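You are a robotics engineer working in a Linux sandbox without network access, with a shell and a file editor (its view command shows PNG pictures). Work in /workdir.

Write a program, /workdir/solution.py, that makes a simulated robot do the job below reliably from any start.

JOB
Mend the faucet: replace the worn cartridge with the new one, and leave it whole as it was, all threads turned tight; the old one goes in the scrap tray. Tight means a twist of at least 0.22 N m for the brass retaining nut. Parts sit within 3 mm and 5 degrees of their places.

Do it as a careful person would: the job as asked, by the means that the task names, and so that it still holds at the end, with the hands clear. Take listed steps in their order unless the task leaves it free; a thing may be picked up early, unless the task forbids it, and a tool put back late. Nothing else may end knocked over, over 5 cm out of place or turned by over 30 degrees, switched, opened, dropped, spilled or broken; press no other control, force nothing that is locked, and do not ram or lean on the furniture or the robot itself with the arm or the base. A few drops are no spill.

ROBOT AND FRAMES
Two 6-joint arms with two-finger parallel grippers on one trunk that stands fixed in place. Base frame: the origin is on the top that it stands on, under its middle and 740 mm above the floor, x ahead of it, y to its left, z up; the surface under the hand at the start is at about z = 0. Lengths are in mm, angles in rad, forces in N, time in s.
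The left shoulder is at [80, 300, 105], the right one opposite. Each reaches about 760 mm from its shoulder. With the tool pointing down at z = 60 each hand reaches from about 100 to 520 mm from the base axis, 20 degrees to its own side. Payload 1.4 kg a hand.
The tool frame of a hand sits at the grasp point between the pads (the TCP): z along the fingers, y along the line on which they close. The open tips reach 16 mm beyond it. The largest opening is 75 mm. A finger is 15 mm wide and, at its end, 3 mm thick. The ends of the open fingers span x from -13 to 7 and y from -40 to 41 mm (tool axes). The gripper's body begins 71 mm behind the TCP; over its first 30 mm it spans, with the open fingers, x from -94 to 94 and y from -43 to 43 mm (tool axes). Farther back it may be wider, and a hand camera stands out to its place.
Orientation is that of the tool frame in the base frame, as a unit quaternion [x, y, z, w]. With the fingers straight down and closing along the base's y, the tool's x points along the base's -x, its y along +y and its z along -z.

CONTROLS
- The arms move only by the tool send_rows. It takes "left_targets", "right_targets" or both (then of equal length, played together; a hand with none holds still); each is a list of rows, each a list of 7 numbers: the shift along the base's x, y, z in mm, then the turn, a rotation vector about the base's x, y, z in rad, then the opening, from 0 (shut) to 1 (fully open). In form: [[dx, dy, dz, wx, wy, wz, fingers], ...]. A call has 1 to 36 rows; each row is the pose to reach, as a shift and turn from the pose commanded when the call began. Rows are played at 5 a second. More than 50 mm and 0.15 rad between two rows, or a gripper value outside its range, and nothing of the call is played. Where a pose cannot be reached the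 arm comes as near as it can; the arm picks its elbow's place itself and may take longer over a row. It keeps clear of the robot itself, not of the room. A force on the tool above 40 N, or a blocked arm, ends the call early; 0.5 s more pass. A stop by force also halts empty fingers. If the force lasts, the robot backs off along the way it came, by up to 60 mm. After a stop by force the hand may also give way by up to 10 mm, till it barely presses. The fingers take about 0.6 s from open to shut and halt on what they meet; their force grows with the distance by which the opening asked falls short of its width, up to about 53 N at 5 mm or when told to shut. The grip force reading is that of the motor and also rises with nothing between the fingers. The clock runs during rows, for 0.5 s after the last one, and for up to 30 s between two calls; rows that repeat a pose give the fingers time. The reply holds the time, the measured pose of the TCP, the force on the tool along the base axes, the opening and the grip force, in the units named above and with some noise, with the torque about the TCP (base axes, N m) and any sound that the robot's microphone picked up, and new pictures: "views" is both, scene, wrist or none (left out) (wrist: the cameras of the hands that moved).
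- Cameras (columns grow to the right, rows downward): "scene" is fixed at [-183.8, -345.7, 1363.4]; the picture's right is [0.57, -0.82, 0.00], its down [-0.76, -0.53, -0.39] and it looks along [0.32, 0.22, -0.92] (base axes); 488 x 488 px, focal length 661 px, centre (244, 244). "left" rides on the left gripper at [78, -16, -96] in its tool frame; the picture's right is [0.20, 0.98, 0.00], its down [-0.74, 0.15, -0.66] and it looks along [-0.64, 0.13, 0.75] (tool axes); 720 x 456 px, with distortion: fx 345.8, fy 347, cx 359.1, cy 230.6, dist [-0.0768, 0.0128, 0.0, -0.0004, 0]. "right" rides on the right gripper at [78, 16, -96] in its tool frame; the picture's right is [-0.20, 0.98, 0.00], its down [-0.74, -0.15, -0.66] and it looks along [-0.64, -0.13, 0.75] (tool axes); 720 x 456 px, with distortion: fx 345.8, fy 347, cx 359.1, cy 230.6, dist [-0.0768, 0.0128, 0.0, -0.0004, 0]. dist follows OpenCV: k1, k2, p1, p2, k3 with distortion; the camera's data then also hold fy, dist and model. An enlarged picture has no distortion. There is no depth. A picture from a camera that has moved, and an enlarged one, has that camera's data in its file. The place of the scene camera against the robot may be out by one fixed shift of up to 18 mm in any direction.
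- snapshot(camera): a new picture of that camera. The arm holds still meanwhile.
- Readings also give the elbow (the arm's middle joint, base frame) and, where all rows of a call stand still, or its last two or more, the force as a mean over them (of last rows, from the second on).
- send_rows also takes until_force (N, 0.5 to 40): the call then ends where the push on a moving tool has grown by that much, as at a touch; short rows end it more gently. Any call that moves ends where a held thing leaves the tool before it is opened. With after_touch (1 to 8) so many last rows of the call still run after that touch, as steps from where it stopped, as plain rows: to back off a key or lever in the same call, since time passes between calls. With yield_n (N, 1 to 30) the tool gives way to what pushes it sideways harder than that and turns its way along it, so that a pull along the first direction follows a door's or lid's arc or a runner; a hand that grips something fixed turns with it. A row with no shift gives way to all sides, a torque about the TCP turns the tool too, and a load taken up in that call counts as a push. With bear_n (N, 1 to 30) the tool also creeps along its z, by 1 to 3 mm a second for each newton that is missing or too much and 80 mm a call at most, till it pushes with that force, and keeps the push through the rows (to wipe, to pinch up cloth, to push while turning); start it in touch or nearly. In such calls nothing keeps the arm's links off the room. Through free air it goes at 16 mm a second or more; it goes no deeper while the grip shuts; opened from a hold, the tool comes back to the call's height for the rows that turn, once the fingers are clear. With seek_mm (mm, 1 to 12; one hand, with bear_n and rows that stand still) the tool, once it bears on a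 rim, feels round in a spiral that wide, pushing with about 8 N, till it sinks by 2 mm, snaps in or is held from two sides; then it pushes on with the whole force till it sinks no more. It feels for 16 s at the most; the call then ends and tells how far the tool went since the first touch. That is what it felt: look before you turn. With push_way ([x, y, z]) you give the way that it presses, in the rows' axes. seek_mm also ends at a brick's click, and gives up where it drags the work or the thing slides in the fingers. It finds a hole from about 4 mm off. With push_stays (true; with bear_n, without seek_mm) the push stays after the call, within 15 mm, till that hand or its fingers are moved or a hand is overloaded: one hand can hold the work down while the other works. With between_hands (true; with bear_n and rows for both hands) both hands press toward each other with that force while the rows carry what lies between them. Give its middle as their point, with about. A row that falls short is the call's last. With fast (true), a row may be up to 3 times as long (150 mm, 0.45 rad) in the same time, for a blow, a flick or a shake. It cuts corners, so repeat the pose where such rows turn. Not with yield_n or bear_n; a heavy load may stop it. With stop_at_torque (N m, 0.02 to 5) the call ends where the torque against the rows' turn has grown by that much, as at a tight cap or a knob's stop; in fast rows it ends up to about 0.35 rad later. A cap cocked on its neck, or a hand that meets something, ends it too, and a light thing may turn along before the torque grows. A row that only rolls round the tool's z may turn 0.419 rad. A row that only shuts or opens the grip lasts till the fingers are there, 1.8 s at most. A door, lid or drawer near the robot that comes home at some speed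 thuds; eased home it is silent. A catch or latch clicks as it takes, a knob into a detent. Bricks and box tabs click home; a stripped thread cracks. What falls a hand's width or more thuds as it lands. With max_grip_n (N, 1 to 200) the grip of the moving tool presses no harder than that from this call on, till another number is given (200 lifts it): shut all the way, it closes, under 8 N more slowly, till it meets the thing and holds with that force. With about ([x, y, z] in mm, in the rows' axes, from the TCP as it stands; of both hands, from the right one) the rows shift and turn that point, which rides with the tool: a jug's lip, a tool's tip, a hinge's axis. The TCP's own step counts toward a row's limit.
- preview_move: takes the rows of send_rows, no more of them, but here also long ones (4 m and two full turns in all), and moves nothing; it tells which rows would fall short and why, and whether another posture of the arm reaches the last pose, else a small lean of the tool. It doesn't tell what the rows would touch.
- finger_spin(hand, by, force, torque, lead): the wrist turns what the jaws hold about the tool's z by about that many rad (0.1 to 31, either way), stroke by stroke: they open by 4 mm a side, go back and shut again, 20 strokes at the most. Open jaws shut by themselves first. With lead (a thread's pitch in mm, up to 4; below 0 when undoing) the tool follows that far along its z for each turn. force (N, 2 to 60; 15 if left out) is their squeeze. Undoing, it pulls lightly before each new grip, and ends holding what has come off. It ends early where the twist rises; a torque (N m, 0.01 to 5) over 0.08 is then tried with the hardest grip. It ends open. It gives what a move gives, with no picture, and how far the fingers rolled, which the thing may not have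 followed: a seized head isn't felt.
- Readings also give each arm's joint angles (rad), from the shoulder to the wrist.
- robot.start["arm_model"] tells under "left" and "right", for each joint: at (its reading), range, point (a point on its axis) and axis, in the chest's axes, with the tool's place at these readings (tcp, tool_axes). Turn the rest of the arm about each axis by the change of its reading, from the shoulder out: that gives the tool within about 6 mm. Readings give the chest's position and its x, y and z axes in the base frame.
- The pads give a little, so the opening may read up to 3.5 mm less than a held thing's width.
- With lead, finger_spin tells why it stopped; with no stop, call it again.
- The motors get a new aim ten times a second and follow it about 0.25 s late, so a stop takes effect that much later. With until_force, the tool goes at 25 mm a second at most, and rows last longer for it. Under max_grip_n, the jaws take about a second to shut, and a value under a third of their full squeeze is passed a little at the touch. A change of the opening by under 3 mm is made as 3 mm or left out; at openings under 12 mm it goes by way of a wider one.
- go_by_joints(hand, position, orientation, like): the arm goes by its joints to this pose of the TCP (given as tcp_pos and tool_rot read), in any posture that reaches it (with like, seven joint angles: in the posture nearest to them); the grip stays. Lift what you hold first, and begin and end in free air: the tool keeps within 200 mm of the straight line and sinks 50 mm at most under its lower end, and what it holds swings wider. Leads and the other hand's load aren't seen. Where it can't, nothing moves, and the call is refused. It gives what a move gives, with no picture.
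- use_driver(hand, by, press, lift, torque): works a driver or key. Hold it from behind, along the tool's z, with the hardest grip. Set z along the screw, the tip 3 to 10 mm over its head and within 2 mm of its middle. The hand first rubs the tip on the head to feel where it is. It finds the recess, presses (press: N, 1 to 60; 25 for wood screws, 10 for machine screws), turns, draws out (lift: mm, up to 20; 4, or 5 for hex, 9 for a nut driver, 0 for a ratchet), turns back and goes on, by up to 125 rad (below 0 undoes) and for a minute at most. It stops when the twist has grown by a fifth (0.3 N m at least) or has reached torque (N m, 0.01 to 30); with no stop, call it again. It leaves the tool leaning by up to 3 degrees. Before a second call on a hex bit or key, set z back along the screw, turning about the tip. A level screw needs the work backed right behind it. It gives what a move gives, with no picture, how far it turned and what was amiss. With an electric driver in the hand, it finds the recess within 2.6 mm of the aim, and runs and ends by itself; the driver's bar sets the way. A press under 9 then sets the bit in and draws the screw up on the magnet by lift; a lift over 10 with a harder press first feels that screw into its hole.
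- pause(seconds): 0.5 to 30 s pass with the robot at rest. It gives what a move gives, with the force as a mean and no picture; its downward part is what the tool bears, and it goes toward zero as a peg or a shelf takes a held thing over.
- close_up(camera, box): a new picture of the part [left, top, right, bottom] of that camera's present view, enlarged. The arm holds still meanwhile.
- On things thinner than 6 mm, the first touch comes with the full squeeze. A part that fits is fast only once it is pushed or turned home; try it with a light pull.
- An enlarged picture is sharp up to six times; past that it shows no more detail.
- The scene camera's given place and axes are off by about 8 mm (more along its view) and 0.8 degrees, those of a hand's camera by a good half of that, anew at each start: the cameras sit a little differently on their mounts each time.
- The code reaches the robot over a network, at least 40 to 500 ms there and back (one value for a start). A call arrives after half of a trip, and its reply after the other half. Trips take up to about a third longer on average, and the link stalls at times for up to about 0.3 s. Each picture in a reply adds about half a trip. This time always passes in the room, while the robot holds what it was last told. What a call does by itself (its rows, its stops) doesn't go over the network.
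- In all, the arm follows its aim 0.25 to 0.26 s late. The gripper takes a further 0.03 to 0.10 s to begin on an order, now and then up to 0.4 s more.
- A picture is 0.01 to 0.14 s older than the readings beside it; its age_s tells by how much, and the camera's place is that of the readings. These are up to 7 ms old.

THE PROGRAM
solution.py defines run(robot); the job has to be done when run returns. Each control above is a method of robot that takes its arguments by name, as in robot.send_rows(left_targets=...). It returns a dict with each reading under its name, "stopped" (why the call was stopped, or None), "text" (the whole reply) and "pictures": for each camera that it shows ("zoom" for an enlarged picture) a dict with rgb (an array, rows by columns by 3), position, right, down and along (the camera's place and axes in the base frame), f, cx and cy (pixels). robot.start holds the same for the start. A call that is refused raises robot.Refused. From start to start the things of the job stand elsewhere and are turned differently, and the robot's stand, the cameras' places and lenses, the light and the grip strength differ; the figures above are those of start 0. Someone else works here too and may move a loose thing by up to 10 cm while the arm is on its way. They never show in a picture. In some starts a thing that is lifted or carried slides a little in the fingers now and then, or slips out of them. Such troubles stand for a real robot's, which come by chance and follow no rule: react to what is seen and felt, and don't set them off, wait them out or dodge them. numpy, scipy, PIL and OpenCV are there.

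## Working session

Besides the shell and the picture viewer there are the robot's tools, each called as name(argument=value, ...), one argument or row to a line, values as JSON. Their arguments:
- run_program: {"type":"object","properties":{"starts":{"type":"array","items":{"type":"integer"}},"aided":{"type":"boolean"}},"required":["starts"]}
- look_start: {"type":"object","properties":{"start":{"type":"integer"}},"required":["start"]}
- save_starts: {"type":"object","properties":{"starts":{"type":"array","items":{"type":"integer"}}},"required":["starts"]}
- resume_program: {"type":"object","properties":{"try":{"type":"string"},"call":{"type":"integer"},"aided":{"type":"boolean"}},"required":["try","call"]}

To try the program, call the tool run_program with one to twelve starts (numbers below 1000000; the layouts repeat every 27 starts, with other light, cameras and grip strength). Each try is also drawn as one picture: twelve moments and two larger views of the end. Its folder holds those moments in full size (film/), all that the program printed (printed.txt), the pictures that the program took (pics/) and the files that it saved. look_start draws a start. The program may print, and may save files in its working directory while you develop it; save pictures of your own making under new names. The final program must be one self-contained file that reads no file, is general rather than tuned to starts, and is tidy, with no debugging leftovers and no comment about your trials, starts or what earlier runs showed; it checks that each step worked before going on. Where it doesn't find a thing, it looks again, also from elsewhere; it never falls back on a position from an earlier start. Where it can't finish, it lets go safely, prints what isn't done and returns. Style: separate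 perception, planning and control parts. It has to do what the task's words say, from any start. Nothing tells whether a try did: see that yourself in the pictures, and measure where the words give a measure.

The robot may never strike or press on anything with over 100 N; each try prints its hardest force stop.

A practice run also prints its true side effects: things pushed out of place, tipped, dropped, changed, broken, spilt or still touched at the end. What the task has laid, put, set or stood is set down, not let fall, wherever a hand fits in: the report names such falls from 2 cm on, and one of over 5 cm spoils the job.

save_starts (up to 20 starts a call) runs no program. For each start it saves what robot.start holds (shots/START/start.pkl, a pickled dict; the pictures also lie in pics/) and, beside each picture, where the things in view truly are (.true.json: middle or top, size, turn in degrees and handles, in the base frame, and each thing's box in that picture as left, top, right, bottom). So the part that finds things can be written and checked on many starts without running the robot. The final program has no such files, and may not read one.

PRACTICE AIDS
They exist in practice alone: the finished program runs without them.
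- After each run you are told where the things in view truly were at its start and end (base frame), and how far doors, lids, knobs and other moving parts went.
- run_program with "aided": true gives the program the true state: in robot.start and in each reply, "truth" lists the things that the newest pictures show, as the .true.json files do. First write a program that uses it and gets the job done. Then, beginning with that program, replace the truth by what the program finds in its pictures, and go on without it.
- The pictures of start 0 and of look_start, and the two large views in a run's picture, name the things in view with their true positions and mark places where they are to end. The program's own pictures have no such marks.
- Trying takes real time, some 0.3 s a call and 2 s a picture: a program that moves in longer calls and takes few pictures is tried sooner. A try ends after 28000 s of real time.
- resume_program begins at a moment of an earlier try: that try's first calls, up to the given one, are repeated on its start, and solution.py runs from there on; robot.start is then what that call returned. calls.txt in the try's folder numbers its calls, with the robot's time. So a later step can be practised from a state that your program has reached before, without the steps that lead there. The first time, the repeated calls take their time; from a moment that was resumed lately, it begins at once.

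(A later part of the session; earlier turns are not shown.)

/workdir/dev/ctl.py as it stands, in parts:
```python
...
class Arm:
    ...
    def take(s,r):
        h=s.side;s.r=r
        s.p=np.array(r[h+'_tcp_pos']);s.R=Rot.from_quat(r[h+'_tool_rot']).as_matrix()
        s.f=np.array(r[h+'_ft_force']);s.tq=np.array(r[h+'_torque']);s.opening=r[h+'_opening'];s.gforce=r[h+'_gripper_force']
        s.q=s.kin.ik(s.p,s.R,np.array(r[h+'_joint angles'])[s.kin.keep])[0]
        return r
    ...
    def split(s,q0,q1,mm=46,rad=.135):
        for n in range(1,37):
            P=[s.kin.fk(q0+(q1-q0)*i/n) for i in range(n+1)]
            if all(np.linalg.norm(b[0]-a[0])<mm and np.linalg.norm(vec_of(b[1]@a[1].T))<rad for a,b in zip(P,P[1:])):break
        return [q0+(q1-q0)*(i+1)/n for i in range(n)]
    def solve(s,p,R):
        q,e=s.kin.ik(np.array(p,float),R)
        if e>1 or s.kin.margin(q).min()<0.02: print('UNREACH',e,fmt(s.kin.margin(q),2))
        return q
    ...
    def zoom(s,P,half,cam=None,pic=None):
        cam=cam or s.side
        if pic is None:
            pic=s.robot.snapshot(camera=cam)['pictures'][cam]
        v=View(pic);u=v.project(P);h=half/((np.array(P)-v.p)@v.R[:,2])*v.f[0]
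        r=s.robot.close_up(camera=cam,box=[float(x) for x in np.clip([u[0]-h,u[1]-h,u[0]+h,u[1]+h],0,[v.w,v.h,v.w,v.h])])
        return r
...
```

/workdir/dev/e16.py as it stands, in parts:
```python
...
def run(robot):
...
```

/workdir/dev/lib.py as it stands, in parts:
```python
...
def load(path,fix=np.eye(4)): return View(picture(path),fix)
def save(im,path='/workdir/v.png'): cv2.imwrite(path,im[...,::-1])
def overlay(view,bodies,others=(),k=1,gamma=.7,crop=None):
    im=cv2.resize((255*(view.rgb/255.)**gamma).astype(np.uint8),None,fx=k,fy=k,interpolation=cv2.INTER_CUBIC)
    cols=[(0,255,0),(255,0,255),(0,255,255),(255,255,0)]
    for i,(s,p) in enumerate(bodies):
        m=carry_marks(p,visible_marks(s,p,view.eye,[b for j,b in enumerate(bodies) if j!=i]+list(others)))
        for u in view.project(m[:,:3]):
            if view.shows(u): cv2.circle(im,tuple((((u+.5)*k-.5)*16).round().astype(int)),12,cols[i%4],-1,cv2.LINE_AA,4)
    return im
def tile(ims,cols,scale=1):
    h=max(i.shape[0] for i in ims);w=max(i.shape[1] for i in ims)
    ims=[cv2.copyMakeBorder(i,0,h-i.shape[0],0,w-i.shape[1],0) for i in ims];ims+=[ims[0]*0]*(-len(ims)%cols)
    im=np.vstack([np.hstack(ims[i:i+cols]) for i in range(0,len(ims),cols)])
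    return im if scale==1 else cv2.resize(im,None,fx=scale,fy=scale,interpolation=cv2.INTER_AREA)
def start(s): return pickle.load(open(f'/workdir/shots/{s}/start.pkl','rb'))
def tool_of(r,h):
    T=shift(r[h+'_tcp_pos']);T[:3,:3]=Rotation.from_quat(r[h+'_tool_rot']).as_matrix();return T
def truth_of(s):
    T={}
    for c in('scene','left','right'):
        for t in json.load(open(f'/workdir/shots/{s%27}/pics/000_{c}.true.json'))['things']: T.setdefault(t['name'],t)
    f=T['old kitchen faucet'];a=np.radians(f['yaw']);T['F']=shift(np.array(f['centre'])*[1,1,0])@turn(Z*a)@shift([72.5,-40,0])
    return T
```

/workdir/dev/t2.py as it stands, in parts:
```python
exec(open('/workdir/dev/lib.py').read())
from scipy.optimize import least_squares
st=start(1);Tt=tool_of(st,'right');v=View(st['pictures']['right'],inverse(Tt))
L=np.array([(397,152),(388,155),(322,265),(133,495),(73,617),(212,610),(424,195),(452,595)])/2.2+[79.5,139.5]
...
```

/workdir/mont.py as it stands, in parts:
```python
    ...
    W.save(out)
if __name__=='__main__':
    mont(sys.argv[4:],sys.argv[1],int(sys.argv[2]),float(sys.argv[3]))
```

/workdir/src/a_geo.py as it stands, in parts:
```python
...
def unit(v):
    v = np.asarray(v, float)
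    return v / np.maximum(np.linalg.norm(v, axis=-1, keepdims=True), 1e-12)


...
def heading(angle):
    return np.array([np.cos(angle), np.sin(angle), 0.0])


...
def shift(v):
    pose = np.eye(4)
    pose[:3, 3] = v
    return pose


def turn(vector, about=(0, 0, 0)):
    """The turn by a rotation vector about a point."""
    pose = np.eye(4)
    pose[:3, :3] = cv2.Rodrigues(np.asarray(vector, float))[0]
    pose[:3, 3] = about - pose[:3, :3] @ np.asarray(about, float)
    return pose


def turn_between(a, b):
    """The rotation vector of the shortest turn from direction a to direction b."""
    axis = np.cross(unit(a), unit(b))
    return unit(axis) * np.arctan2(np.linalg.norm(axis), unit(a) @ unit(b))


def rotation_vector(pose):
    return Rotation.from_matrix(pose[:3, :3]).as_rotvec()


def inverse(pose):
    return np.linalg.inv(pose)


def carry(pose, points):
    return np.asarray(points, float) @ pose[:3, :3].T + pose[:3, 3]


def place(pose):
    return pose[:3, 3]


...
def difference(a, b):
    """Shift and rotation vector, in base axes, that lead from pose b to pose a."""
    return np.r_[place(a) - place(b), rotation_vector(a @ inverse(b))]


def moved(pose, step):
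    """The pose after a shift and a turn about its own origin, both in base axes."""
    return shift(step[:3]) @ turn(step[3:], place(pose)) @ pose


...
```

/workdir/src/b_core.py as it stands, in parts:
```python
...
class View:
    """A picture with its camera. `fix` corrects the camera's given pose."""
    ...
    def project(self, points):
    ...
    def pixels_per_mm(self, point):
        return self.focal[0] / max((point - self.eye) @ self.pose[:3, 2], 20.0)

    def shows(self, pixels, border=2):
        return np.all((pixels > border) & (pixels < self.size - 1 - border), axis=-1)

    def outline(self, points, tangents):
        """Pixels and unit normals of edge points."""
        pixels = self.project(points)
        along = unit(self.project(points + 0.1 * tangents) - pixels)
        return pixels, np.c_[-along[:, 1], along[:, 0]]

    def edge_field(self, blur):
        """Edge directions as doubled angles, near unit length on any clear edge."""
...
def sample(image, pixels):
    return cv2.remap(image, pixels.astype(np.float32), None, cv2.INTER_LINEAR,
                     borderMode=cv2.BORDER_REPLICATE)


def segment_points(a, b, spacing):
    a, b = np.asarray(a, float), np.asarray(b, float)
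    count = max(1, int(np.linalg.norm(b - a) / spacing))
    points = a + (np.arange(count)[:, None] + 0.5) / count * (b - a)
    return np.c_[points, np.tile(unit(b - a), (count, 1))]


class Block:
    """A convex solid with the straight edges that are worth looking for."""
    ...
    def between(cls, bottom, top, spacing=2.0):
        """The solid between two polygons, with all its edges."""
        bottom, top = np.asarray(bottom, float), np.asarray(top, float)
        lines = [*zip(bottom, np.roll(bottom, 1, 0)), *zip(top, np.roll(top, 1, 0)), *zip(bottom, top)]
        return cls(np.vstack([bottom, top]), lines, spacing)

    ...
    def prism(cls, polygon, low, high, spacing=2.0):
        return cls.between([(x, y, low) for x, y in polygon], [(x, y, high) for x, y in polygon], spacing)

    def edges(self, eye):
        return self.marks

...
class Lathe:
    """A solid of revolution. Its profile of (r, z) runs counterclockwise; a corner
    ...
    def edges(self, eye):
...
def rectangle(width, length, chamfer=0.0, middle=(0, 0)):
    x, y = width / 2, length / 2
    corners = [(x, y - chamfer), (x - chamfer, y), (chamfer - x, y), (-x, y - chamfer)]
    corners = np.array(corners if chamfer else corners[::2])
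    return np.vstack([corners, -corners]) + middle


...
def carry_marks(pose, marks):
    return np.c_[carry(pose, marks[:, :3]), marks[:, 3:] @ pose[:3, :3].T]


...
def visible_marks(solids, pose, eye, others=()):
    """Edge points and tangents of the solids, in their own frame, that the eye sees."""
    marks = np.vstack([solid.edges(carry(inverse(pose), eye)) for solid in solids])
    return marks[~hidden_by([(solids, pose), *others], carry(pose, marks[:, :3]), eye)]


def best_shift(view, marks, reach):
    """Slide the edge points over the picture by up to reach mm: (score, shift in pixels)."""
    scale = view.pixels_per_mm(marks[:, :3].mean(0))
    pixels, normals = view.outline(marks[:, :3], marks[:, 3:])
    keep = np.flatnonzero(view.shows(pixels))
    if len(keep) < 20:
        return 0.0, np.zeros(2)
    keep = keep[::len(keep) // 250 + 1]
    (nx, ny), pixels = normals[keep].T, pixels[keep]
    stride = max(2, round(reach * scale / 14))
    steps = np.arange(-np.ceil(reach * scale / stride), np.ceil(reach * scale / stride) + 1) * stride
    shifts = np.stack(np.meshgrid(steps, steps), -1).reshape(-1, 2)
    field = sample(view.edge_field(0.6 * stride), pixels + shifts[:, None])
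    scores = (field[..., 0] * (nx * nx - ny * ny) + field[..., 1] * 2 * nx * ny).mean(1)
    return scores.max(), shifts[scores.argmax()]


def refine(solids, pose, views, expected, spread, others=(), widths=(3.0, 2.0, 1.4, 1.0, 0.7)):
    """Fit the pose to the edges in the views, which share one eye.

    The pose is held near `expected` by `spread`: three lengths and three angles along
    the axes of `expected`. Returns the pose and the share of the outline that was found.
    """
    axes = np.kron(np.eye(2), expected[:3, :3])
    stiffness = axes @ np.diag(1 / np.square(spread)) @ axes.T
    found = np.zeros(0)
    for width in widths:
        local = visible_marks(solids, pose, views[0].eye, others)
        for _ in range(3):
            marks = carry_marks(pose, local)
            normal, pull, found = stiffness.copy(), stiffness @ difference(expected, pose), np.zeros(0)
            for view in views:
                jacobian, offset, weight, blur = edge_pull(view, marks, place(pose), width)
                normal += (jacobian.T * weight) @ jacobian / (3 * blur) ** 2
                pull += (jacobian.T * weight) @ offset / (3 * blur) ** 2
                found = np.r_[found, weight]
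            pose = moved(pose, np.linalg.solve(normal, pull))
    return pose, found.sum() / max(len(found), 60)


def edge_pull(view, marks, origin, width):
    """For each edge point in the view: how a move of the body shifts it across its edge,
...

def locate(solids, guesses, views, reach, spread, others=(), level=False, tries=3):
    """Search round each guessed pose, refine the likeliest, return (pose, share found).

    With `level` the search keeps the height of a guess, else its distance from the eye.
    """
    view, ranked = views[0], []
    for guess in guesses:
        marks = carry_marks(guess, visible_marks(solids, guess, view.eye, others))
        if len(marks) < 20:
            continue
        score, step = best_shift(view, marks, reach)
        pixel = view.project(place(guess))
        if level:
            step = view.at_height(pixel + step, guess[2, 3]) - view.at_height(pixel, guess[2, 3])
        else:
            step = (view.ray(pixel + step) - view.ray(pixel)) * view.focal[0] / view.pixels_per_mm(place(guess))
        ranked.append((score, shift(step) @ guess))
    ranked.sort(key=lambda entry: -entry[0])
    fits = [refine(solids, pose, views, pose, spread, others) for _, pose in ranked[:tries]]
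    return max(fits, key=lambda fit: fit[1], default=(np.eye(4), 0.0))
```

View /workdir/v.png

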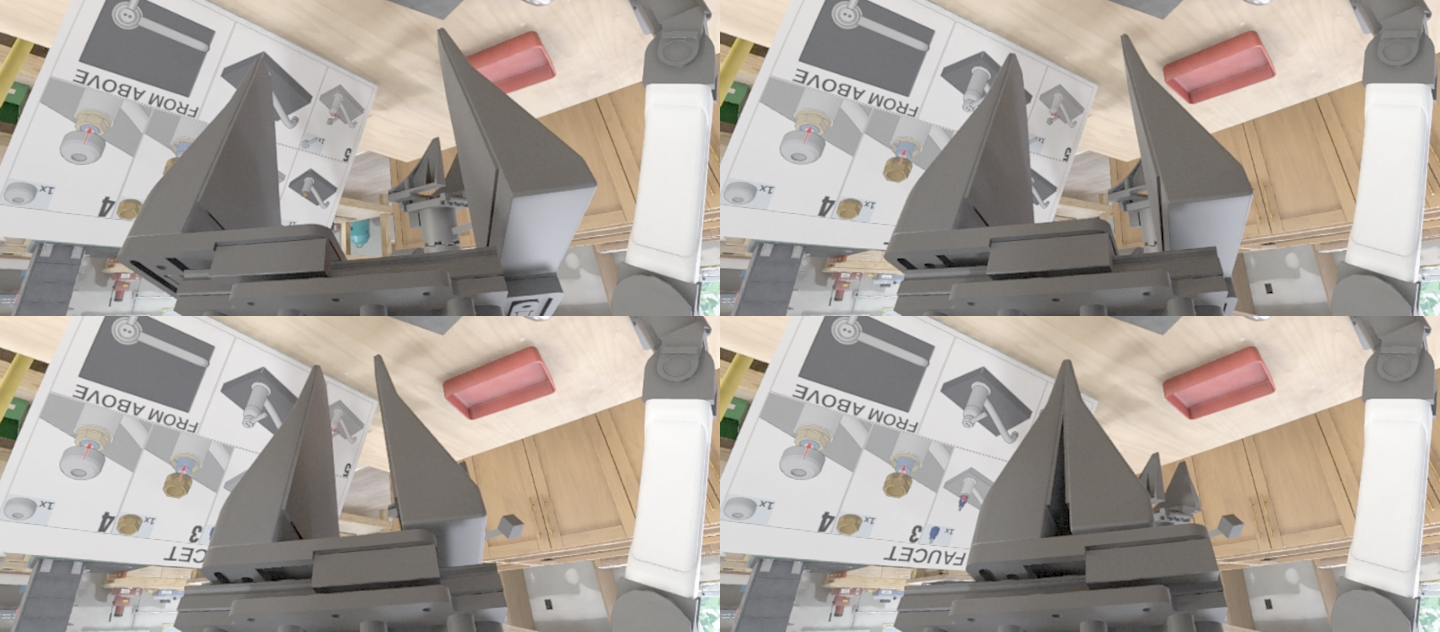

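```bash
cd /workdir; cat > dev/t3.py <<'EOF'
exec(open('/workdir/dev/lib.py').read())
P=np.array([[6,0,16],[6.3,1.6,15],[9.8,4,-14.5],[9,18,-50],[-6,0,17],[-49.5,1,-46.5],[13.3,2,-63],[8,21,-61]],float)
LINES=[(1,2),(2,3),(0,4),(4,5),(0,6),(6,7)]
def finger(P,o,sg):
    Q=(P+[0,o/2,0])*[1,sg,1]
    b=Block(Q[[0,2,4,5,6]]+0,[(Q[a],Q[b]) for a,b in LINES],1.5);b.hides=lambda p,e:np.zeros(len(p),bool);return b
data=[]
for s in range(27):
    st=start(s)
    for h in('left','right'): data.append([[(View(st['pictures'][h],inverse(tool_of(st,h))),st[h+'_opening'])],None,s,h])
v0=data[9][0][0][0]
for n,o in((49,75),(51,45),(54,23)):
    v=load(f'runs/004_start4/pics/0{n}_right.png');v.pose=v0.pose;v.eye=v0.eye;data[9][0].append((v,o))
SP=[4,4,4,.025,.025,.025]
for d in data:
    v,o=d[0][0];d[1],q=locate([finger(P,o,1),finger(P,o,-1)],[np.eye(4)],[v],10,SP)
for it in range(8):
    n=len(data);H=np.zeros((24+6*n,)*2);g=np.zeros(24+6*n);Q=[]
    for i,d in enumerate(data):
        A=d[1];idx=np.r_[np.arange(24),24+6*i+np.arange(6)];ws=[]
        for v,o in d[0]:
            for sg in(1,-1):
                for a,b in LINES:
                    m=segment_points((P[a]+[0,o/2,0])*[1,sg,1],(P[b]+[0,o/2,0])*[1,sg,1],1.5);t=(np.arange(len(m))+.5)/len(m)
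                    m=carry_marks(A,m);t=t[v.shows(v.project(m[:,:3]),4)]
                    J,off,w,bl=edge_pull(v,m,place(A),[2,2,1.5,1.5,1,1,.8,.8][it])
                    Jp=np.zeros((len(t),8,3));s3=J[:,:3]@A[:3,:3]*[1,sg,1];Jp[:,a]=s3*(1-t)[:,None];Jp[:,b]=s3*t[:,None]
                    J=np.c_[Jp.reshape(-1,24),J];w2=w*(5 if len(d[0])>1 else 1)
                    H[np.ix_(idx,idx)]+=(J.T*w2)@J/9;g[idx]+=(J.T*w2)@off/9;ws.append(w)
        k=idx[24:];H[k,k]+=1/np.square(SP);g[k]+=difference(np.eye(4),A)/np.square(SP);Q.append(np.concatenate(ws).mean())
    H[range(24),range(24)]+=.3;H[1,1]+=1e4;g[1]+=1e4*(0-P[0,1])
    x=np.linalg.solve(H,g);P+=x[:24].reshape(8,3)
    for i,d in enumerate(data): d[1]=moved(d[1],x[24+6*i:30+6*i])
print(P);print(np.array(Q))
D=np.array([difference(d[1],np.eye(4)) for d in data])*[1,1,1,57,57,57];print(D[::2].mean(0),D[1::2].mean(0),D.std(0))
save(tile([overlay(d[0][0][0],[([finger(P,75,1),finger(P,75,-1)],d[1])],k=2)[250:850,250:1300] for d in [data[i] for i in(0,3,7,13)]],2,.75))
EOF
time python3 dev/t3.py
```

```text
[[  6.29  -0.    15.12]
 [  5.81   3.52  15.14]
 [  8.5    6.75 -15.47]
 [ 10.95  18.12 -49.98]
 [ -6.99   0.3   14.85]
 [-52.31   1.51 -44.46]
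 [ 11.88   2.63 -61.87]
 [ 22.49  18.61 -67.71]]
[0.75 0.68 0.76 0.74 0.61 0.53 0.62 0.44 0.77 0.33 0.73 0.69 0.65 0.45 0.8  0.57 0.65 0.59 0.74 0.69 0.75 0.71 0.75 0.67 0.77 0.68 0.84 0.51 0.75 0.67 0.65 0.61 0.66 0.73 0.58 0.4  0.63 0.72 0.74
 0.63 0.7  0.76 0.75 0.69 0.5  0.65 0.63 0.46 0.77 0.68 0.47 0.65 0.62 0.53]
[ 0.7  -0.81 -0.11 -0.6   0.03 -0.  ] [-0.61 -0.06  0.09  0.41 -0.04 -0.51] [3.47 2.53 3.02 0.75 0.91 0.55]
real	0m8.113s
user	0m6.923s
sys	0m0.852s
```

View /workdir/v.png

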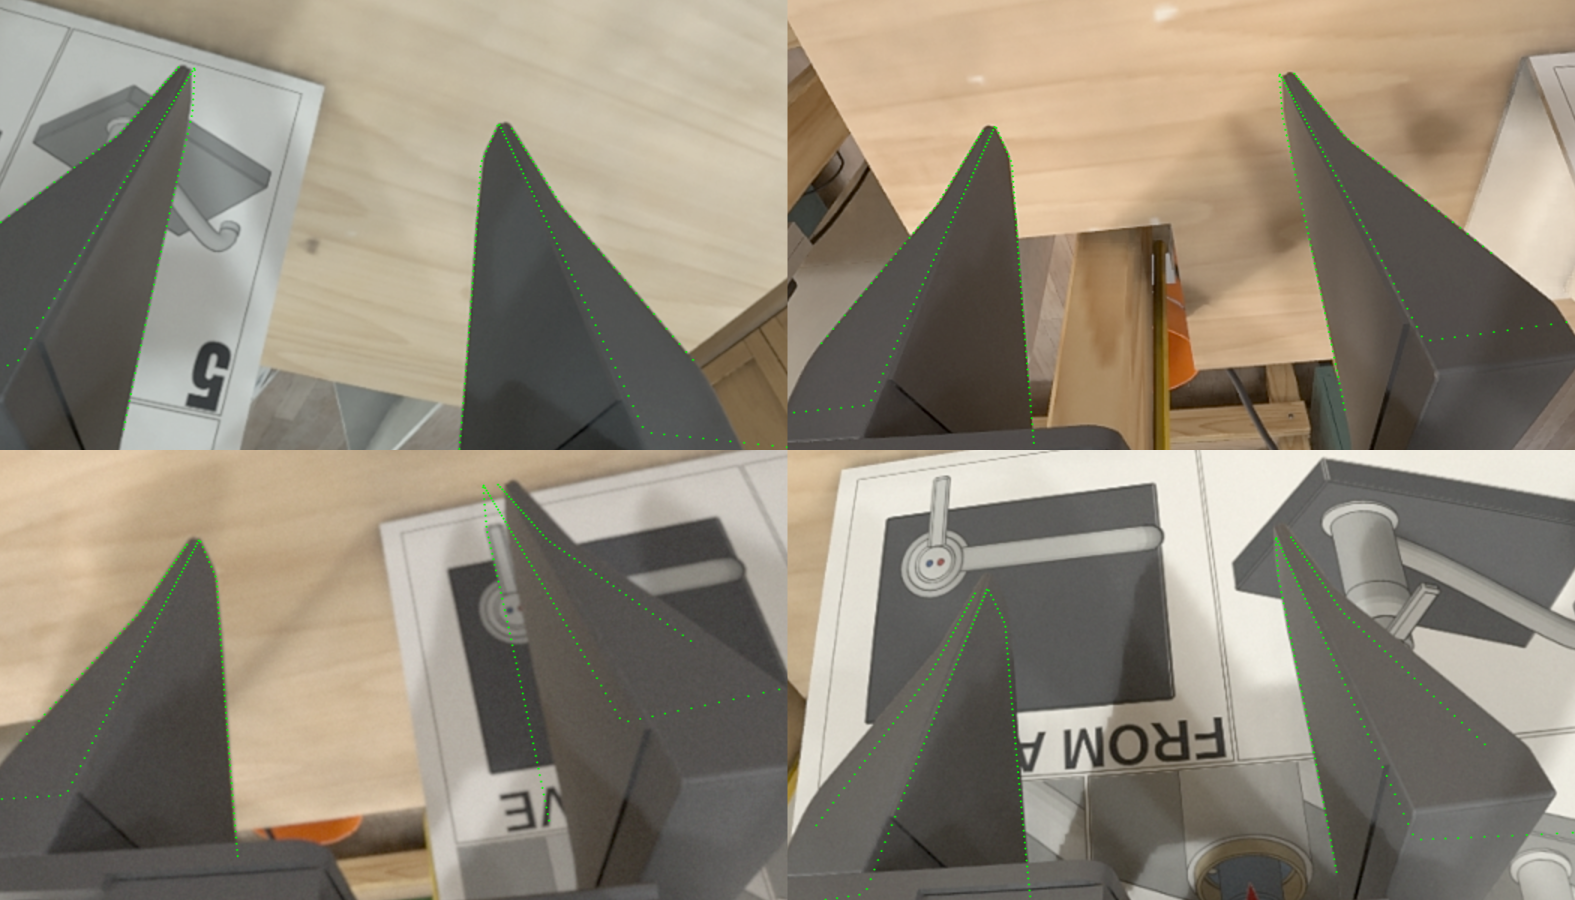

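```bash
cd /workdir; python3 - <<'EOF'
s=open('dev/t3.py').read()
s=s.replace("P=np.array([[6,0,16],[6.3,1.6,15],[9.8,4,-14.5],[9,18,-50],[-6,0,17],[-49.5,1,-46.5],[13.3,2,-63],[8,21,-61]],float)","P=np.array([[6.3,0,15.1],[5.8,3.5,15.1],[8.5,6.75,-15.5],[10.95,18.1,-50],[-7,0.3,14.85],[-52.3,1.5,-44.5],[11.9,2.6,-61.9],[8,21,-61]],float)")
s=s.replace(",(0,6),(6,7)]",",(0,6)]").replace("[np.eye(4)],[v],10,SP)","[shift(v.pose[:3,2]*k) for k in range(-9,10,3)],[v],10,SP,tries=5)")
s=s.replace("w2=w*(5 if len(d[0])>1 else 1)","w2=w*(5 if len(d[0])>1 else 1)*(d[4]>.72)").replace(";d[1],q=locate(",";d.append(0);d[1],d[4]=locate(")
s=s.replace("for d in data])*[1,1,1,57,57,57]","for d in data])*[1,1,1,57,57,57];print(np.array([d[4] for d in data]))")
open('dev/t3.py','w').write(s)
EOF
python3 dev/t3.py
```

```text
[[  6.55  -0.    14.97]
 [  6.31   3.4   15.15]
 [  6.81   7.83 -11.59]
 [  7.13  22.93 -48.45]
 [ -6.69   0.29  14.88]
 [-56.01   2.9  -41.46]
 [  9.85   3.79 -62.01]
 [  8.    21.   -61.  ]]
[0.83 0.21 0.86 0.81 0.82 0.77 0.81 0.19 0.85 0.81 0.78 0.25 0.81 0.16 0.87 0.8  0.86 0.11 0.81 0.52 0.83 0.84 0.82 0.21 0.84 0.23 0.89 0.81 0.83 0.13 0.84 0.8  0.82 0.82 0.84 0.22 0.84 0.82 0.84
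 0.17 0.82 0.85 0.81 0.78 0.83 0.16 0.81 0.14 0.85 0.79 0.79 0.27 0.79 0.8 ]
[0.79 0.7  0.8  0.78 0.8  0.73 0.78 0.64 0.81 0.75 0.74 0.7  0.78 0.68 0.85 0.73 0.84 0.67 0.76 0.71 0.8  0.77 0.79 0.71 0.82 0.71 0.88 0.75 0.8  0.7  0.81 0.72 0.75 0.77 0.8  0.63 0.8  0.74 0.79
 0.7  0.75 0.81 0.78 0.72 0.77 0.69 0.79 0.71 0.82 0.72 0.74 0.68 0.73 0.76]
[ 0.59 -1.03 -0.67 -0.22  0.02 -0.31] [-0.63 -0.17  0.66  0.12 -0.02  0.04] [3.29 2.51 3.67 0.3  0.21 0.35]
```

```bash
cd /workdir; cat > src/c_models.py <<'EOF'


# The faucet and its parts, each in the frame of the whole faucet: the origin is on the
# table under the body, the spout points along -x and the lever along -y.

def rod(a, b, radius, spacing=3.0):
    axis = np.subtract(b, a)
    length = np.linalg.norm(axis)
    return Lathe([(0, 0), (radius, 0), (radius, length), (0, length)],
                 shift(a) @ turn(turn_between(Z, axis)), spacing)


def spot(x, y, z, radius):
    return Lathe([(0, -0.4), (radius, -0.4), (radius, 0, True), (0, 0)], shift([x, y, z]), 1.0)


def arc(centre, radii, first, last, count=10):
    angles = np.linspace(first, last, count) * DEG
    return [tuple(np.add(centre, np.multiply(radii, (np.cos(a), np.sin(a))))) for a in angles]


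SLAB = Block.prism(rectangle(240, 180, middle=(-70, 40)), 0, 24.5, spacing=4.0)
BODY = Lathe([(0, 25), (31, 25, True), (25, 29, True), (25, 112.5, True), (21.5, 115, True), (21.5, 121, True),
              (20.5, 122, True), (19.5, 121, True), (19.5, 111), (17.5, 110), (17.5, 81), (0, 81)])
SPOUT = [rod((-22, 0, 85), (-160, 0, 117), 10), rod((-160, 0, 117), (-184, 0, 95), 10)]
FAUCET = [SLAB, BODY, *SPOUT]

STEM = Block.prism(rectangle(9, 11), 134, 156, spacing=1.5)
RED_DOT, WHITE_DOT = np.array([-14.0, 0, 111]), np.array([14.0, 0, 111])
CARTRIDGE = [Lathe([(0, 81), (16, 81), (17, 82, True), (17, 111, True), (12, 111, True), (12, 133, True),
                    (11, 134, True), (0, 134)], spacing=1.5), STEM]

HEXAGON = [18.3 * heading(a)[:2] for a in np.arange(30, 360, 60) * DEG]
NUT = [Lathe([(12.5, 111), (18.2, 111), (19, 112, True), (19, 121, True), (12.5, 121)], spacing=1.5),
       Block.prism(HEXAGON, 121, 133, spacing=1.5), spot(0, 0, 133.1, 12.5)]

DOME = [Lathe([(22, 115), (25, 115, True), *arc((13, 131), (12, 12), 0, 90), (10, 143, True), (10, 140),
               (22, 131)], spacing=1.5)]

HOT_DOT, COLD_DOT = np.array([-4.5, 0, 167]), np.array([4.5, 0, 167])
LEVER = [Lathe([(0, 144), (18, 144, True), (18, 163, True), (15, 167, True), (0, 167)], spacing=1.5),
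         Block.between([(-7, -14, 155), (7, -14, 155), (7, -14, 163), (-7, -14, 163)],
                       [(-7, -85, 155), (7, -85, 155), (7, -85, 163), (-7, -85, 163)], spacing=3.0),
         spot(*HOT_DOT, 2.6), spot(*COLD_DOT, 2.6)]


def fingers(opening):
    """Both fingers in the tool frame."""
    corners = np.array([(6.5, 0, 15), (6.3, 3.4, 15.1), (6.8, 7.8, -11.6), (7.1, 22.9, -48.4), (-6.7, 0.3, 14.9),
                        (-56, 2.9, -41.5), (9.8, 3.8, -62), (-6.7, 3.4, 14.9), (-66, 24, -62), (8, 25, -62),
                        (-66, 4, -62), (-28, 7.8, -11.6), (8, 1.5, -11.6), (-29, 1.5, -11.6)])
    solids = []
    for side in (1, -1):
        c = (corners + Y * opening / 2) * (1, side, 1)
        solids.append(Block(c[[0, 1, 2, 4, 7, 11, 12, 13]], [c[[1, 2]], c[[0, 4]], c[[0, 6]]], spacing=1.5))
        solids.append(Block(c[[2, 3, 5, 6, 8, 9, 10, 11, 12, 13]], [c[[2, 3]], c[[4, 5]]], spacing=1.5))
    return solids
EOF
cat > dev/t4.py <<'EOF'
exec(open('/workdir/dev/lib.py').read())
import sys
def pair(run,z):
    fs=sorted(glob.glob(f'runs/{run}/pics/*.png'));i=[k for k,f in enumerate(fs) if os.path.basename(f).startswith('%03d_'%z)][0]
    return [load(fs[i-1]),load(fs[i])]
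SP=[8,8,8,.06,.06,.06]
ims=[]
for run,z,s,parts in(('014_start1',19,1,DOME+LEVER),('014_start9',None,9,DOME+LEVER),('013_start4',153,4,CARTRIDGE),('016_start4',None,4,[])):
    if z is None: z=[int(os.path.basename(f)[:3]) for f in sorted(glob.glob(f'runs/{run}/pics/*zoom.png'))][2 if '014' in run else -2]
    V=pair(run,z);F=truth_of(s)['F'];t=time.time()
    A,q=locate(FAUCET+parts,[F],V[:1],20,SP);A,q=refine(FAUCET+parts,A,V,A,SP,widths=(1.5,1,.7))
    print(run,z,q,difference(A@shift([0,0,140]),F@shift([0,0,140]))*[1,1,1,57,57,57],time.time()-t)
    ims+=[overlay(v,[(FAUCET+parts,A)]) for v in V]
save(tile(ims,2))
EOF
python3 dev/t4.py
```

```text
014_start1 19 0.3003520965118445 [-18.37  23.43  17.75   0.58  -0.19  -0.71] 0.1815948486328125
014_start9 14 0.30610647939575414 [ 9.76 -4.99 -1.21 -1.02  0.12  0.98] 0.15321636199951172Traceback (most recent call last):
  File "/workdir/dev/t4.py", line 10, in <module>
    V=pair(run,z);F=truth_of(s)['F'];t=time.time()
  File "/workdir/dev/t4.py", line 4, in pair
    fs=sorted(glob.glob(f'runs/{run}/pics/*.png'));i=[k for k,f in enumerate(fs) if os.path.basename(f).startswith('%03d_'%z)][0]
                                                     ~~~~~~~~~~~~~~~~~~~~~~~~~~~~~~~~~~~~~~~~~~~~~~~~~~~~~~~~~~~~~~~~~~~~~~~~~^^^
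IndexError: list index out of range
```

View /workdir/v.png

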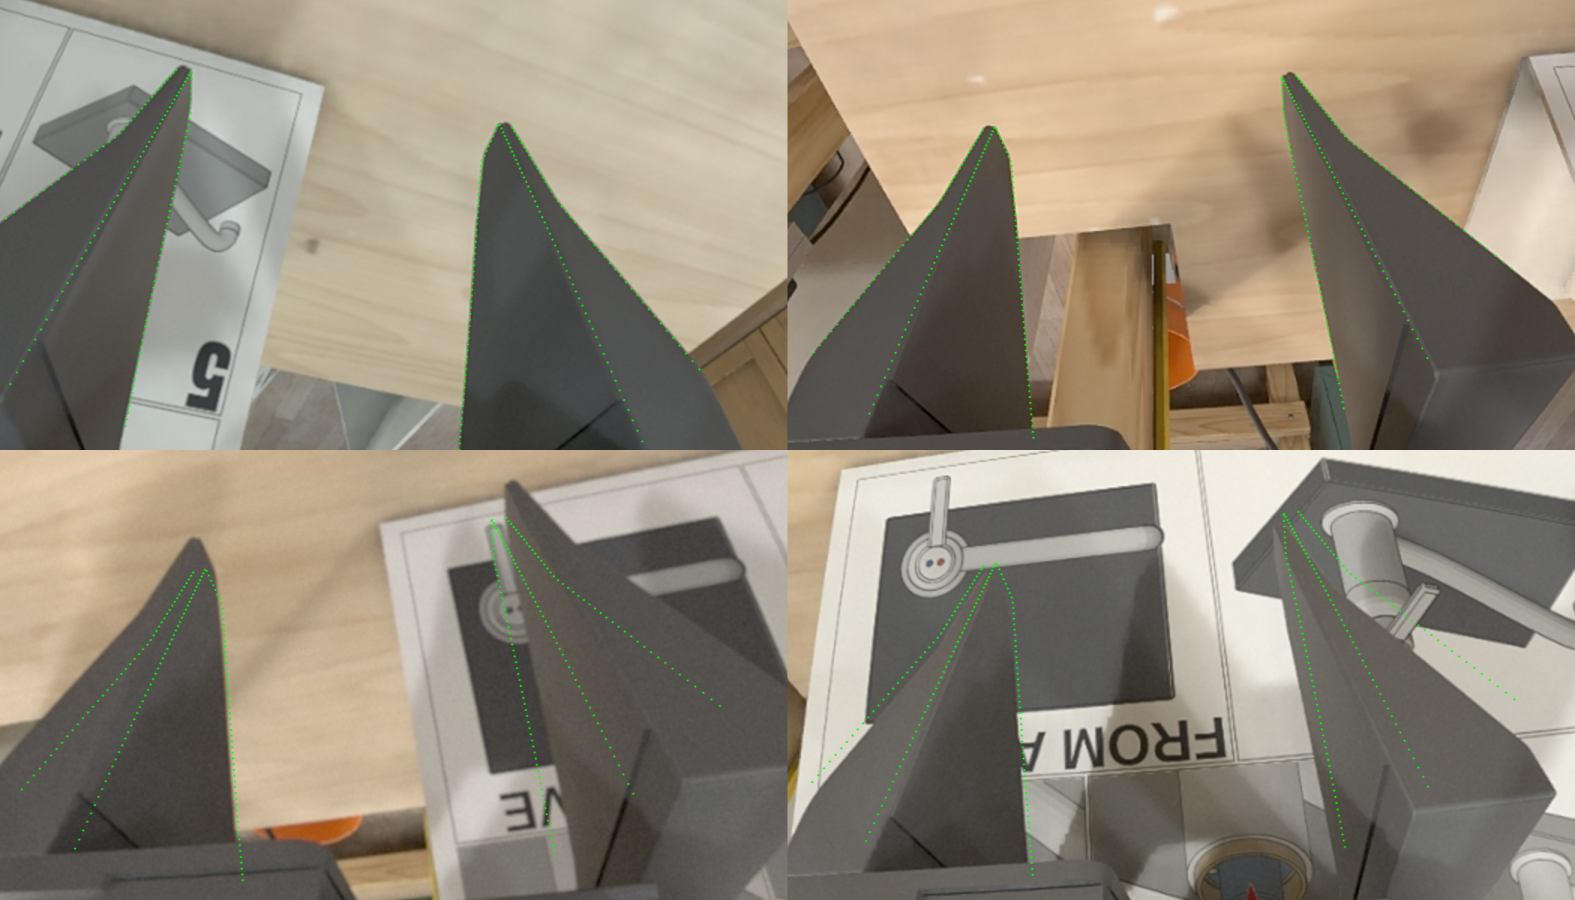

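```bash
cd /workdir; python3 - <<'EOF'
s=open('src/b_core.py').read()
a=s.index('def best_shift');b=s.index('def refine')
s=s[:a]+'''def best_shift(view, marks, reach, depth):
    """Slide the edge points by up to `reach` in x and y and `depth` along the line of sight.
    Returns how well they best meet the picture's edges, and that shift."""
    marks = marks[view.shows(view.project(marks[:, :3]))]
    if len(marks) < 20:
        return -1.0, np.zeros(3)
    marks = marks[::len(marks) // 250 + 1]
    points, middle = marks[:, :3], marks[:, :3].mean(0)
    pixels, normals = view.outline(points, marks[:, 3:])
    scale = view.pixels_per_mm(middle)
    stride = max(2, round(reach * scale / 14))
    across, along = (np.arange(-round(far / step), round(far / step) + 1) * step
                     for far, step in ((reach, stride / scale), (depth, max(4.0, 3 * stride / scale))))
    shifts = np.stack(np.meshgrid(across, across, along), -1).reshape(-1, 3) @ [X, Y, unit(middle - view.eye)]
    slopes = np.stack([view.project(points + axis) - pixels for axis in (X, Y, Z)]).astype(np.float32)
    field = sample(view.edge_field(0.6 * stride), pixels + np.tensordot(shifts.astype(np.float32), slopes, 1))
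    nx, ny = normals.T
    scores = (field[..., 0] @ (nx * nx - ny * ny) + field[..., 1] @ (2 * nx * ny)) / max(len(points), 60)
    return scores.max(), shifts[scores.argmax()]


'''+s[b:]
a=s.index('def locate')
s=s[:a]+'''def locate(solids, guesses, views, reach, depth, spread, others=(), tries=3):
    """Search round each guessed pose and refine the likeliest: (pose, share of outline found)."""
    ranked = []
    for guess in guesses:
        marks = carry_marks(guess, visible_marks(solids, guess, views[0].eye, others))
        score, step = best_shift(views[0], marks, reach, depth)
        ranked.append((score, shift(step) @ guess))
    ranked.sort(key=lambda entry: -entry[0])
    fits = [refine(solids, pose, views, pose, spread, others) for _, pose in ranked[:tries]]
    return max(fits, key=lambda fit: fit[1], default=(np.eye(4), 0.0))
'''
open('src/b_core.py','w').write(s)
s=open('dev/t4.py').read()
s=s.replace("('013_start4',153","('015_start4',153").replace("V[:1],20,SP)","V[:1],16,12,SP,[(fingers(75),V[0].pose@inverse(MOUNT))])").replace("SP=[8","st=start(0);MOUNT=View(st['pictures']['right'],inverse(tool_of(st,'right'))).pose\nSP=[8").replace("ims+=[overlay(v,[(FAUCET+parts,A)]) for v in V]","ims+=[overlay(v,[(FAUCET+parts,A)]) for v in V[(run[:3]!='014'):]]")
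open('dev/t4.py','w').write(s)
EOF
python3 dev/t4.py
```

```text
014_start1 19 0.46192001186811993 [-13.77  14.83  10.32   2.65   0.87  -2.95] 0.2406904697418213
014_start9 14 0.609038574391258 [ 6.04 -3.92 -0.65 -0.66  1.38  1.37] 0.19780802726745605
015_start4 153 0.3071643932975333 [ 1.68  6.95 -3.51  0.22  0.14 -2.08] 0.1283266544342041
016_start4 172 0.544790643859249 [  9.59   2.73 -11.65   1.99   0.81  -0.84] 0.13124346733093262
```

View /workdir/v.png

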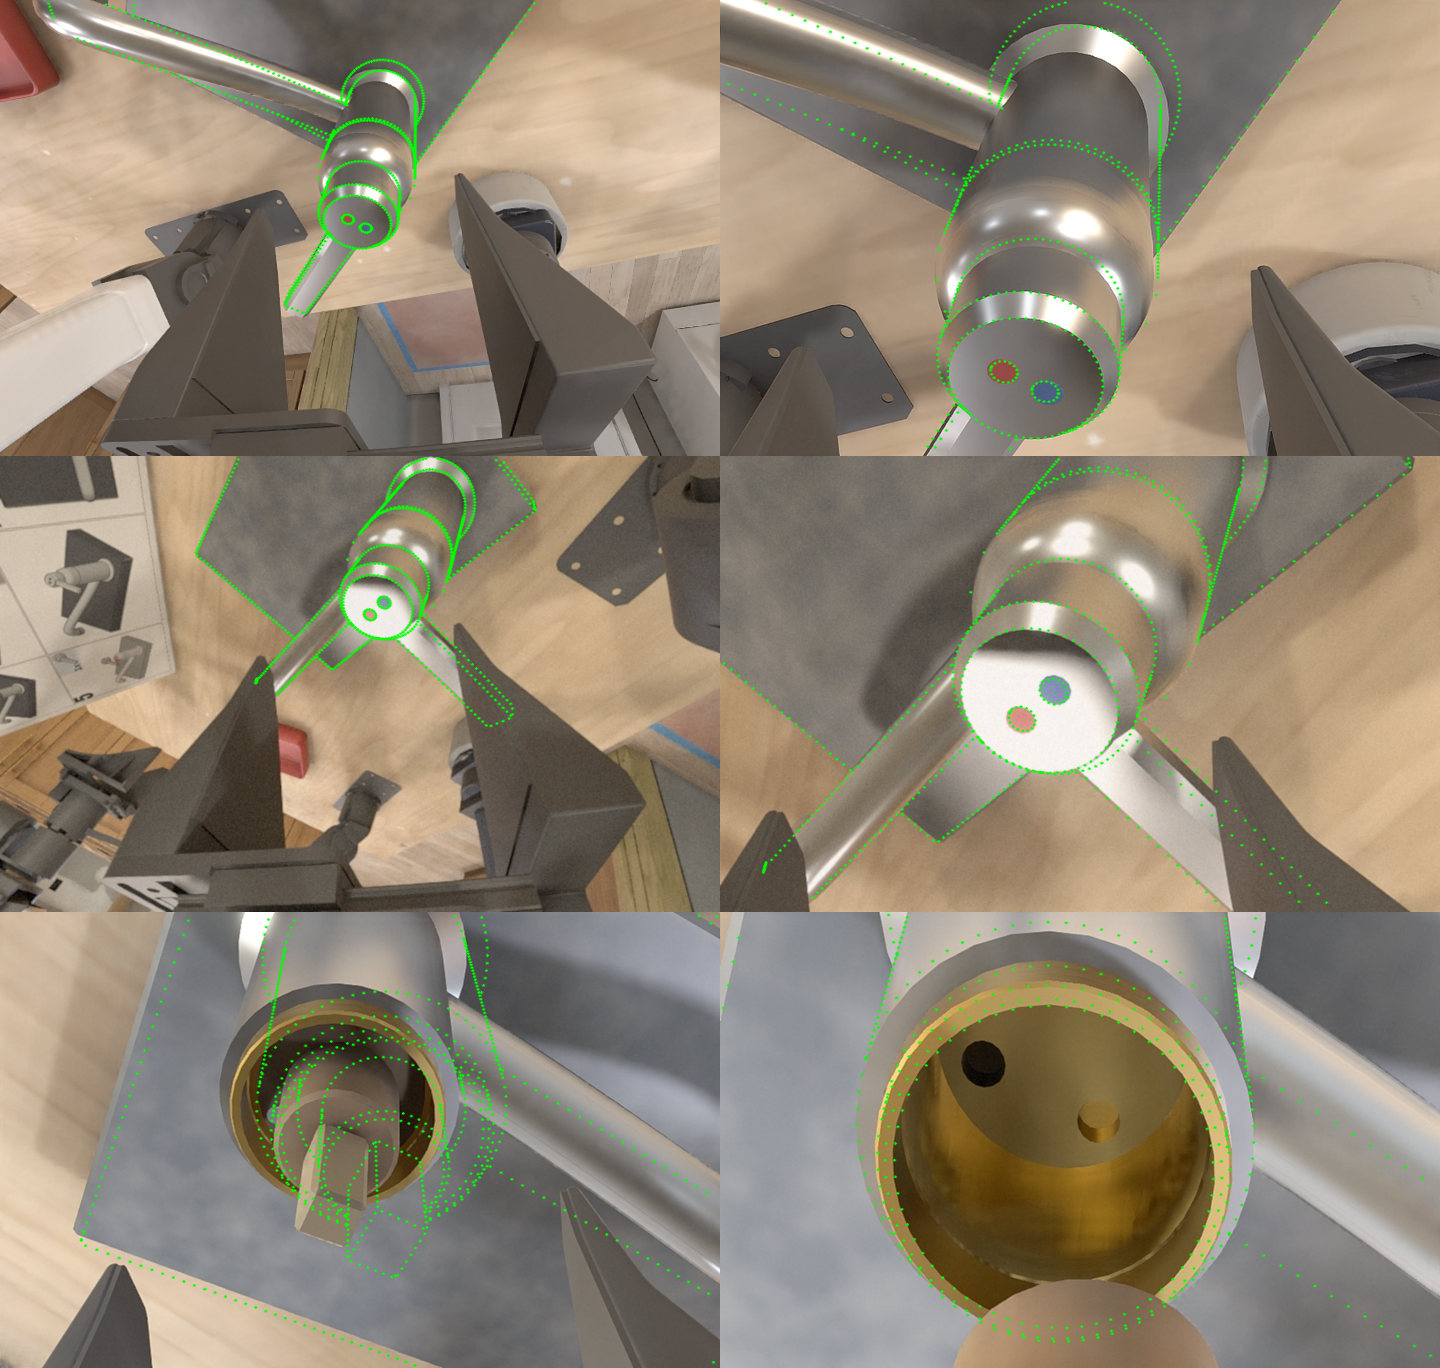

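```bash
cd /workdir; cat > dev/t5.py <<'EOF'
exec(open('/workdir/dev/lib.py').read())
MOUNT={h:View(start(0)['pictures'][h],inverse(tool_of(start(0),h))).pose for h in('left','right')}
FIX={}
def fix_of(s,h):
    if (s,h) not in FIX:
        st=start(s);v=View(st['pictures'][h],inverse(tool_of(st,h)))
        FIX[s,h]=(locate(fingers(75),[np.eye(4)],[v],10,8,[4,4,4,.007,.007,.007])[0],v.pose)
    return FIX[s,h]
def looks(run,s,lo=0,hi=999):
    out=[]
    for f in sorted(glob.glob(f'runs/{run}/pics/*.png')):
        n,c=os.path.basename(f)[:-4].split('_')
        if not lo<=int(n)<=hi or int(n)==0 or c=='scene': continue
        v=load(f)
        if c=='zoom':
            if not out or np.linalg.norm(v.eye-out[-1]['eye'])>.3: continue
            out[-1]['V'].append(load(f,out[-1]['fix']));continue
        A,M=fix_of(s,c);tool=v.pose@inverse(M);fix=tool@inverse(A)@inverse(tool)
        out.append(dict(V=[load(f,fix)],tool=tool,fix=fix,eye=v.eye,name=f'{run}/{n}{c[0]}',s=s))
    return out
SP=[8,8,8,.06,.06,.06]
if __name__=='__main__':
    D=[]
    for s in(1,6,9,21):
        F=truth_of(s)['F']
        for L in looks(f'014_start{s}',s):
            if np.linalg.norm((place(L['tool'])-place(F))[:2])>25: continue
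            o=[(fingers(75),L['tool'])];S=[SLAB,BODY]+DOME+LEVER
            G=[turn(Z*a,place(F))@F for a in(-.05,0,.05)]
            L['A'],q=locate(S,G,L['V'][:1],24,12,SP,o);L['q']=q
            print(L['name'],'%.2f'%q,difference(L['A']@shift([0,0,140]),F@shift([0,0,140]))*[1,1,1,57,57,57],(rotation_vector(L['tool']@turn(Y*np.pi))*57).round());D.append(L)
    best=[]
    for z0 in range(70,110,3):
        for z1 in range(100,125,3):
            for r in(9,10,11,12):
                S=[rod((-22,0,z0),(-140,0,z1),r)];t=0
                for L in D:
                    if L['q']>.5: t+=max(0,best_shift(L['V'][0],carry_marks(L['A'],S[0].edges(carry(inverse(L['A']),L['V'][0].eye))),0,0)[0])
                best.append((round(t,2),z0,z1,r))
    print(sorted(best)[-6:])
EOF
python3 dev/t5.py
```

```text
014_start1/007r 0.52 [-15.3    7.89   3.25   4.84   1.45  -2.41] [-79. -26. 135.]
014_start1/009r 0.49 [-14.13  13.35  -1.64   3.55   2.39  -2.43] [-45. -15. 161.]
014_start1/012r 0.69 [-8.14 18.6   9.51  4.05  0.12 -3.54] [  9.   0. -14.]
014_start1/014r 0.38 [-13.12  16.36   6.78   2.95   0.12  -0.73] [ 10. -12.  75.]
014_start1/017r 0.55 [-14.83  16.69   4.81   4.35   3.13  -2.62] [ -1. -14. 166.]
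014_start1/018r 0.59 [-13.89  16.25   6.     4.36   3.21  -2.56] [ -1. -14. 166.]
014_start1/042l 0.67 [ 2.72  1.66  1.43  0.33 -1.22 -0.16] [-8. -2. 23.]
014_start1/045l 0.60 [ 3.34  2.84  2.36 -1.15 -0.4  -1.45] [ -6.  -8. -68.]
014_start1/047l 0.61 [ 5.58  2.68  4.19 -0.73  0.61 -0.1 ] [   2.  -12. -158.]
014_start1/048l 0.60 [ 5.57  2.64  4.16 -0.73  0.62 -0.12] [   2.  -12. -158.]
014_start6/007r 0.66 [ 2.27 -4.58  8.79  2.21  1.72 -2.15] [-44. -15. 151.]
014_start6/010r 0.63 [ 1.25  1.45  6.35  0.57  0.54 -1.92] [  7.  -1. -23.]
014_start6/012r 0.59 [-1.71 -2.25  4.76  1.61  0.87 -2.01] [ 5. -7. 67.]
014_start6/015r 0.67 [ 0.7  -4.66  3.29  1.01  2.16 -1.59] [ -2. -11. 158.]
014_start6/016r 0.67 [ 0.66 -4.69  3.    0.97  2.19 -1.63] [ -2. -11. 158.]
014_start6/040l 0.65 [ 5.97 13.   -0.39  1.76  1.09  2.15] [-10.  -2.  16.]
014_start6/043l 0.65 [ 6.81 16.69 -0.17  0.77  1.26  1.04] [-10. -12. -74.]
014_start6/045l 0.53 [11.53 18.71 -1.49  1.79  1.46  1.45] [   2.  -15. -165.]
014_start6/046l 0.56 [11.5  18.78 -1.21  1.85  1.75  1.46] [   2.  -15. -165.]
014_start9/007r 0.63 [-2.2   0.43 -1.24 -0.97  1.03  2.11] [ 15.  -8. -57.]
014_start9/009r 0.60 [ 1.55 -4.65 -0.28 -0.52  0.67  2.25] [  4. -12.  33.]
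014_start9/012r 0.65 [ 6.61 -5.34  0.92 -0.59  1.07  1.7 ] [ -9. -18. 124.]
014_start9/013r 0.65 [ 6.61 -5.2   0.87 -0.59  1.07  1.71] [ -9. -18. 124.]
014_start9/037l 0.54 [ 2.66 -3.83  9.11 -1.99 -0.98 -1.02] [-26. -21. -44.]
014_start9/040l 0.55 [ 4.04 -5.15  9.79 -1.61 -1.38  1.72] [-16. -35. -99.]
014_start9/041l 0.55 [ 3.95 -5.21  9.79 -1.65 -1.34  1.55] [-16. -35. -99.]
014_start21/009r 0.57 [-4.03 14.32  9.67  3.22 -1.27 -0.51] [-43.  -5. 144.]
014_start21/012r 0.47 [ 2.45 12.59  3.96 -0.37 -1.49  1.4 ] [  9.  -3. -33.]
014_start21/014r 0.55 [ 0.54 16.6   4.8   2.25 -2.55  1.14] [  8. -13.  57.]
014_start21/017r 0.59 [-1.08 16.41  8.71  2.55 -2.   -0.29] [ -3. -13. 148.]
014_start21/018r 0.59 [-1.06 16.39  8.68  2.57 -2.01 -0.25] [ -3. -13. 148.]
014_start21/044l 0.66 [ 1.    3.37 -0.78  0.45  0.95  2.49] [-8. -3. 36.]
014_start21/046l 0.57 [-0.24  6.04 -0.37 -0.61  0.79  2.82] [ -6. -11. -54.]
014_start21/049l 0.67 [ 2.    8.34 -1.2  -0.54  2.03  3.06] [   3.  -11. -145.]
014_start21/050l 0.67 [ 1.9   8.32 -1.2  -0.58  2.05  3.04] [   3.  -11. -145.]
[(np.float64(7.47), 109, 106, 9), (np.float64(7.5), 100, 100, 9), (np.float64(7.53), 106, 106, 9), (np.float64(7.54), 70, 103, 9), (np.float64(7.59), 73, 100, 9), (np.float64(7.84), 70, 100, 9)]
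```

```bash
cd /workdir; cat > dev/t6.py <<'EOF'
__name__='x';exec(open('/workdir/dev/t5.py').read())
D=[]
def add(run,s,lo,hi,stage,o=75):
    F=truth_of(s)['F']
    for L in looks(run,s,lo,hi):
        if np.linalg.norm((place(L['tool'])-place(F))[:2])>40: continue
        L['o']=[(fingers(o),L['tool'])];L['stage']=stage
        S=[SLAB,BODY]+{'lever':DOME+LEVER,'dome':DOME+[STEM],'nut':NUT+CARTRIDGE,'cart':CARTRIDGE,'none':[]}[stage]
        L['A'],L['q']=locate(S,[turn(Z*a,place(F))@F for a in(-.05,0,.05)],L['V'][:1],24,12,SP,L['o'])
        if s==4: print(L['name'],len(L['V']),stage,'%.2f'%L['q'],difference(L['A']@shift([0,0,140]),F@shift([0,0,140]))*[1,1,1,57,57,57],place(L['tool']))
        D.append(L)
for s in(1,6,9,21): add(f'014_start{s}',s,0,999,'lever')
add('004_start4',4,0,45,'lever')
for r in('006','007','008','013','015','016','017'): print(r,[os.path.basename(f)[:5] for f in sorted(glob.glob(f'runs/{r}_start4/pics/*.png'))])
best=[]
for z0 in range(50,90,2):
    for z1 in range(80,116,2):
        for r in(9,10,11):
            S=[rod((-22,0,z0),(-130,0,z1),r)];t=0
            for L in D[::2]:
                if L['q']>.5: t+=max(0,best_shift(L['V'][0],carry_marks(L['A'],S[0].edges(carry(inverse(L['A']),L['V'][0].eye))),0,0)[0])
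            best.append((round(float(t),2),z0,z1,r))
print(sorted(best)[-6:])
EOF
python3 dev/t6.py
```

```text
004_start4/008r 1 lever 0.67 [-4.07 -1.24  0.06  1.83  1.19 -0.49] [ 201.7  -111.76  240.32]
004_start4/013r 1 lever 0.61 [-2.13 -2.22  0.13  1.75  1.02 -0.56] [ 201.82 -111.91  194.79]
004_start4/044r 2 lever 0.61 [-1.67 -1.75 -0.65  1.58  1.06 -1.46] [ 202.59 -112.31  191.45]
006 ['031_r', '037_r', '038_z', '041_r', '044_r', '047_r']
007 ['046_r', '049_r', '052_r', '060_r', '065_r']
008 ['069_r', '070_z', '073_r', '074_z', '077_r', '079_r']
013 ['129_r', '132_r', '133_z', '137_r', '138_z', '145_r', '146_z', '151_r', '152_z', '156_r', '160_r', '161_z', '168_r', '172_r', '173_z', '175_r', '176_z']
015 ['153_z', '158_r', '161_r', '162_z', '164_r', '165_z', '167_r']
016 ['169_r', '171_r', '172_z', '175_r', '177_r', '179_r', '180_z', '182_r', '184_r', '187_r', '189_r', '191_r', '193_r', '195_r', '197_r', '200_r', '202_r']
017 ['203_r', '209_r', '215_r', '216_z', '219_r', '221_r', '223_r', '224_z', '227_r', '228_z', '230_r', '232_r', '233_z']
[(5.91, 50, 98, 10), (5.92, 50, 94, 10), (5.92, 52, 90, 10), (5.93, 50, 96, 10), (5.95, 52, 92, 10), (5.95, 52, 94, 10)]
```

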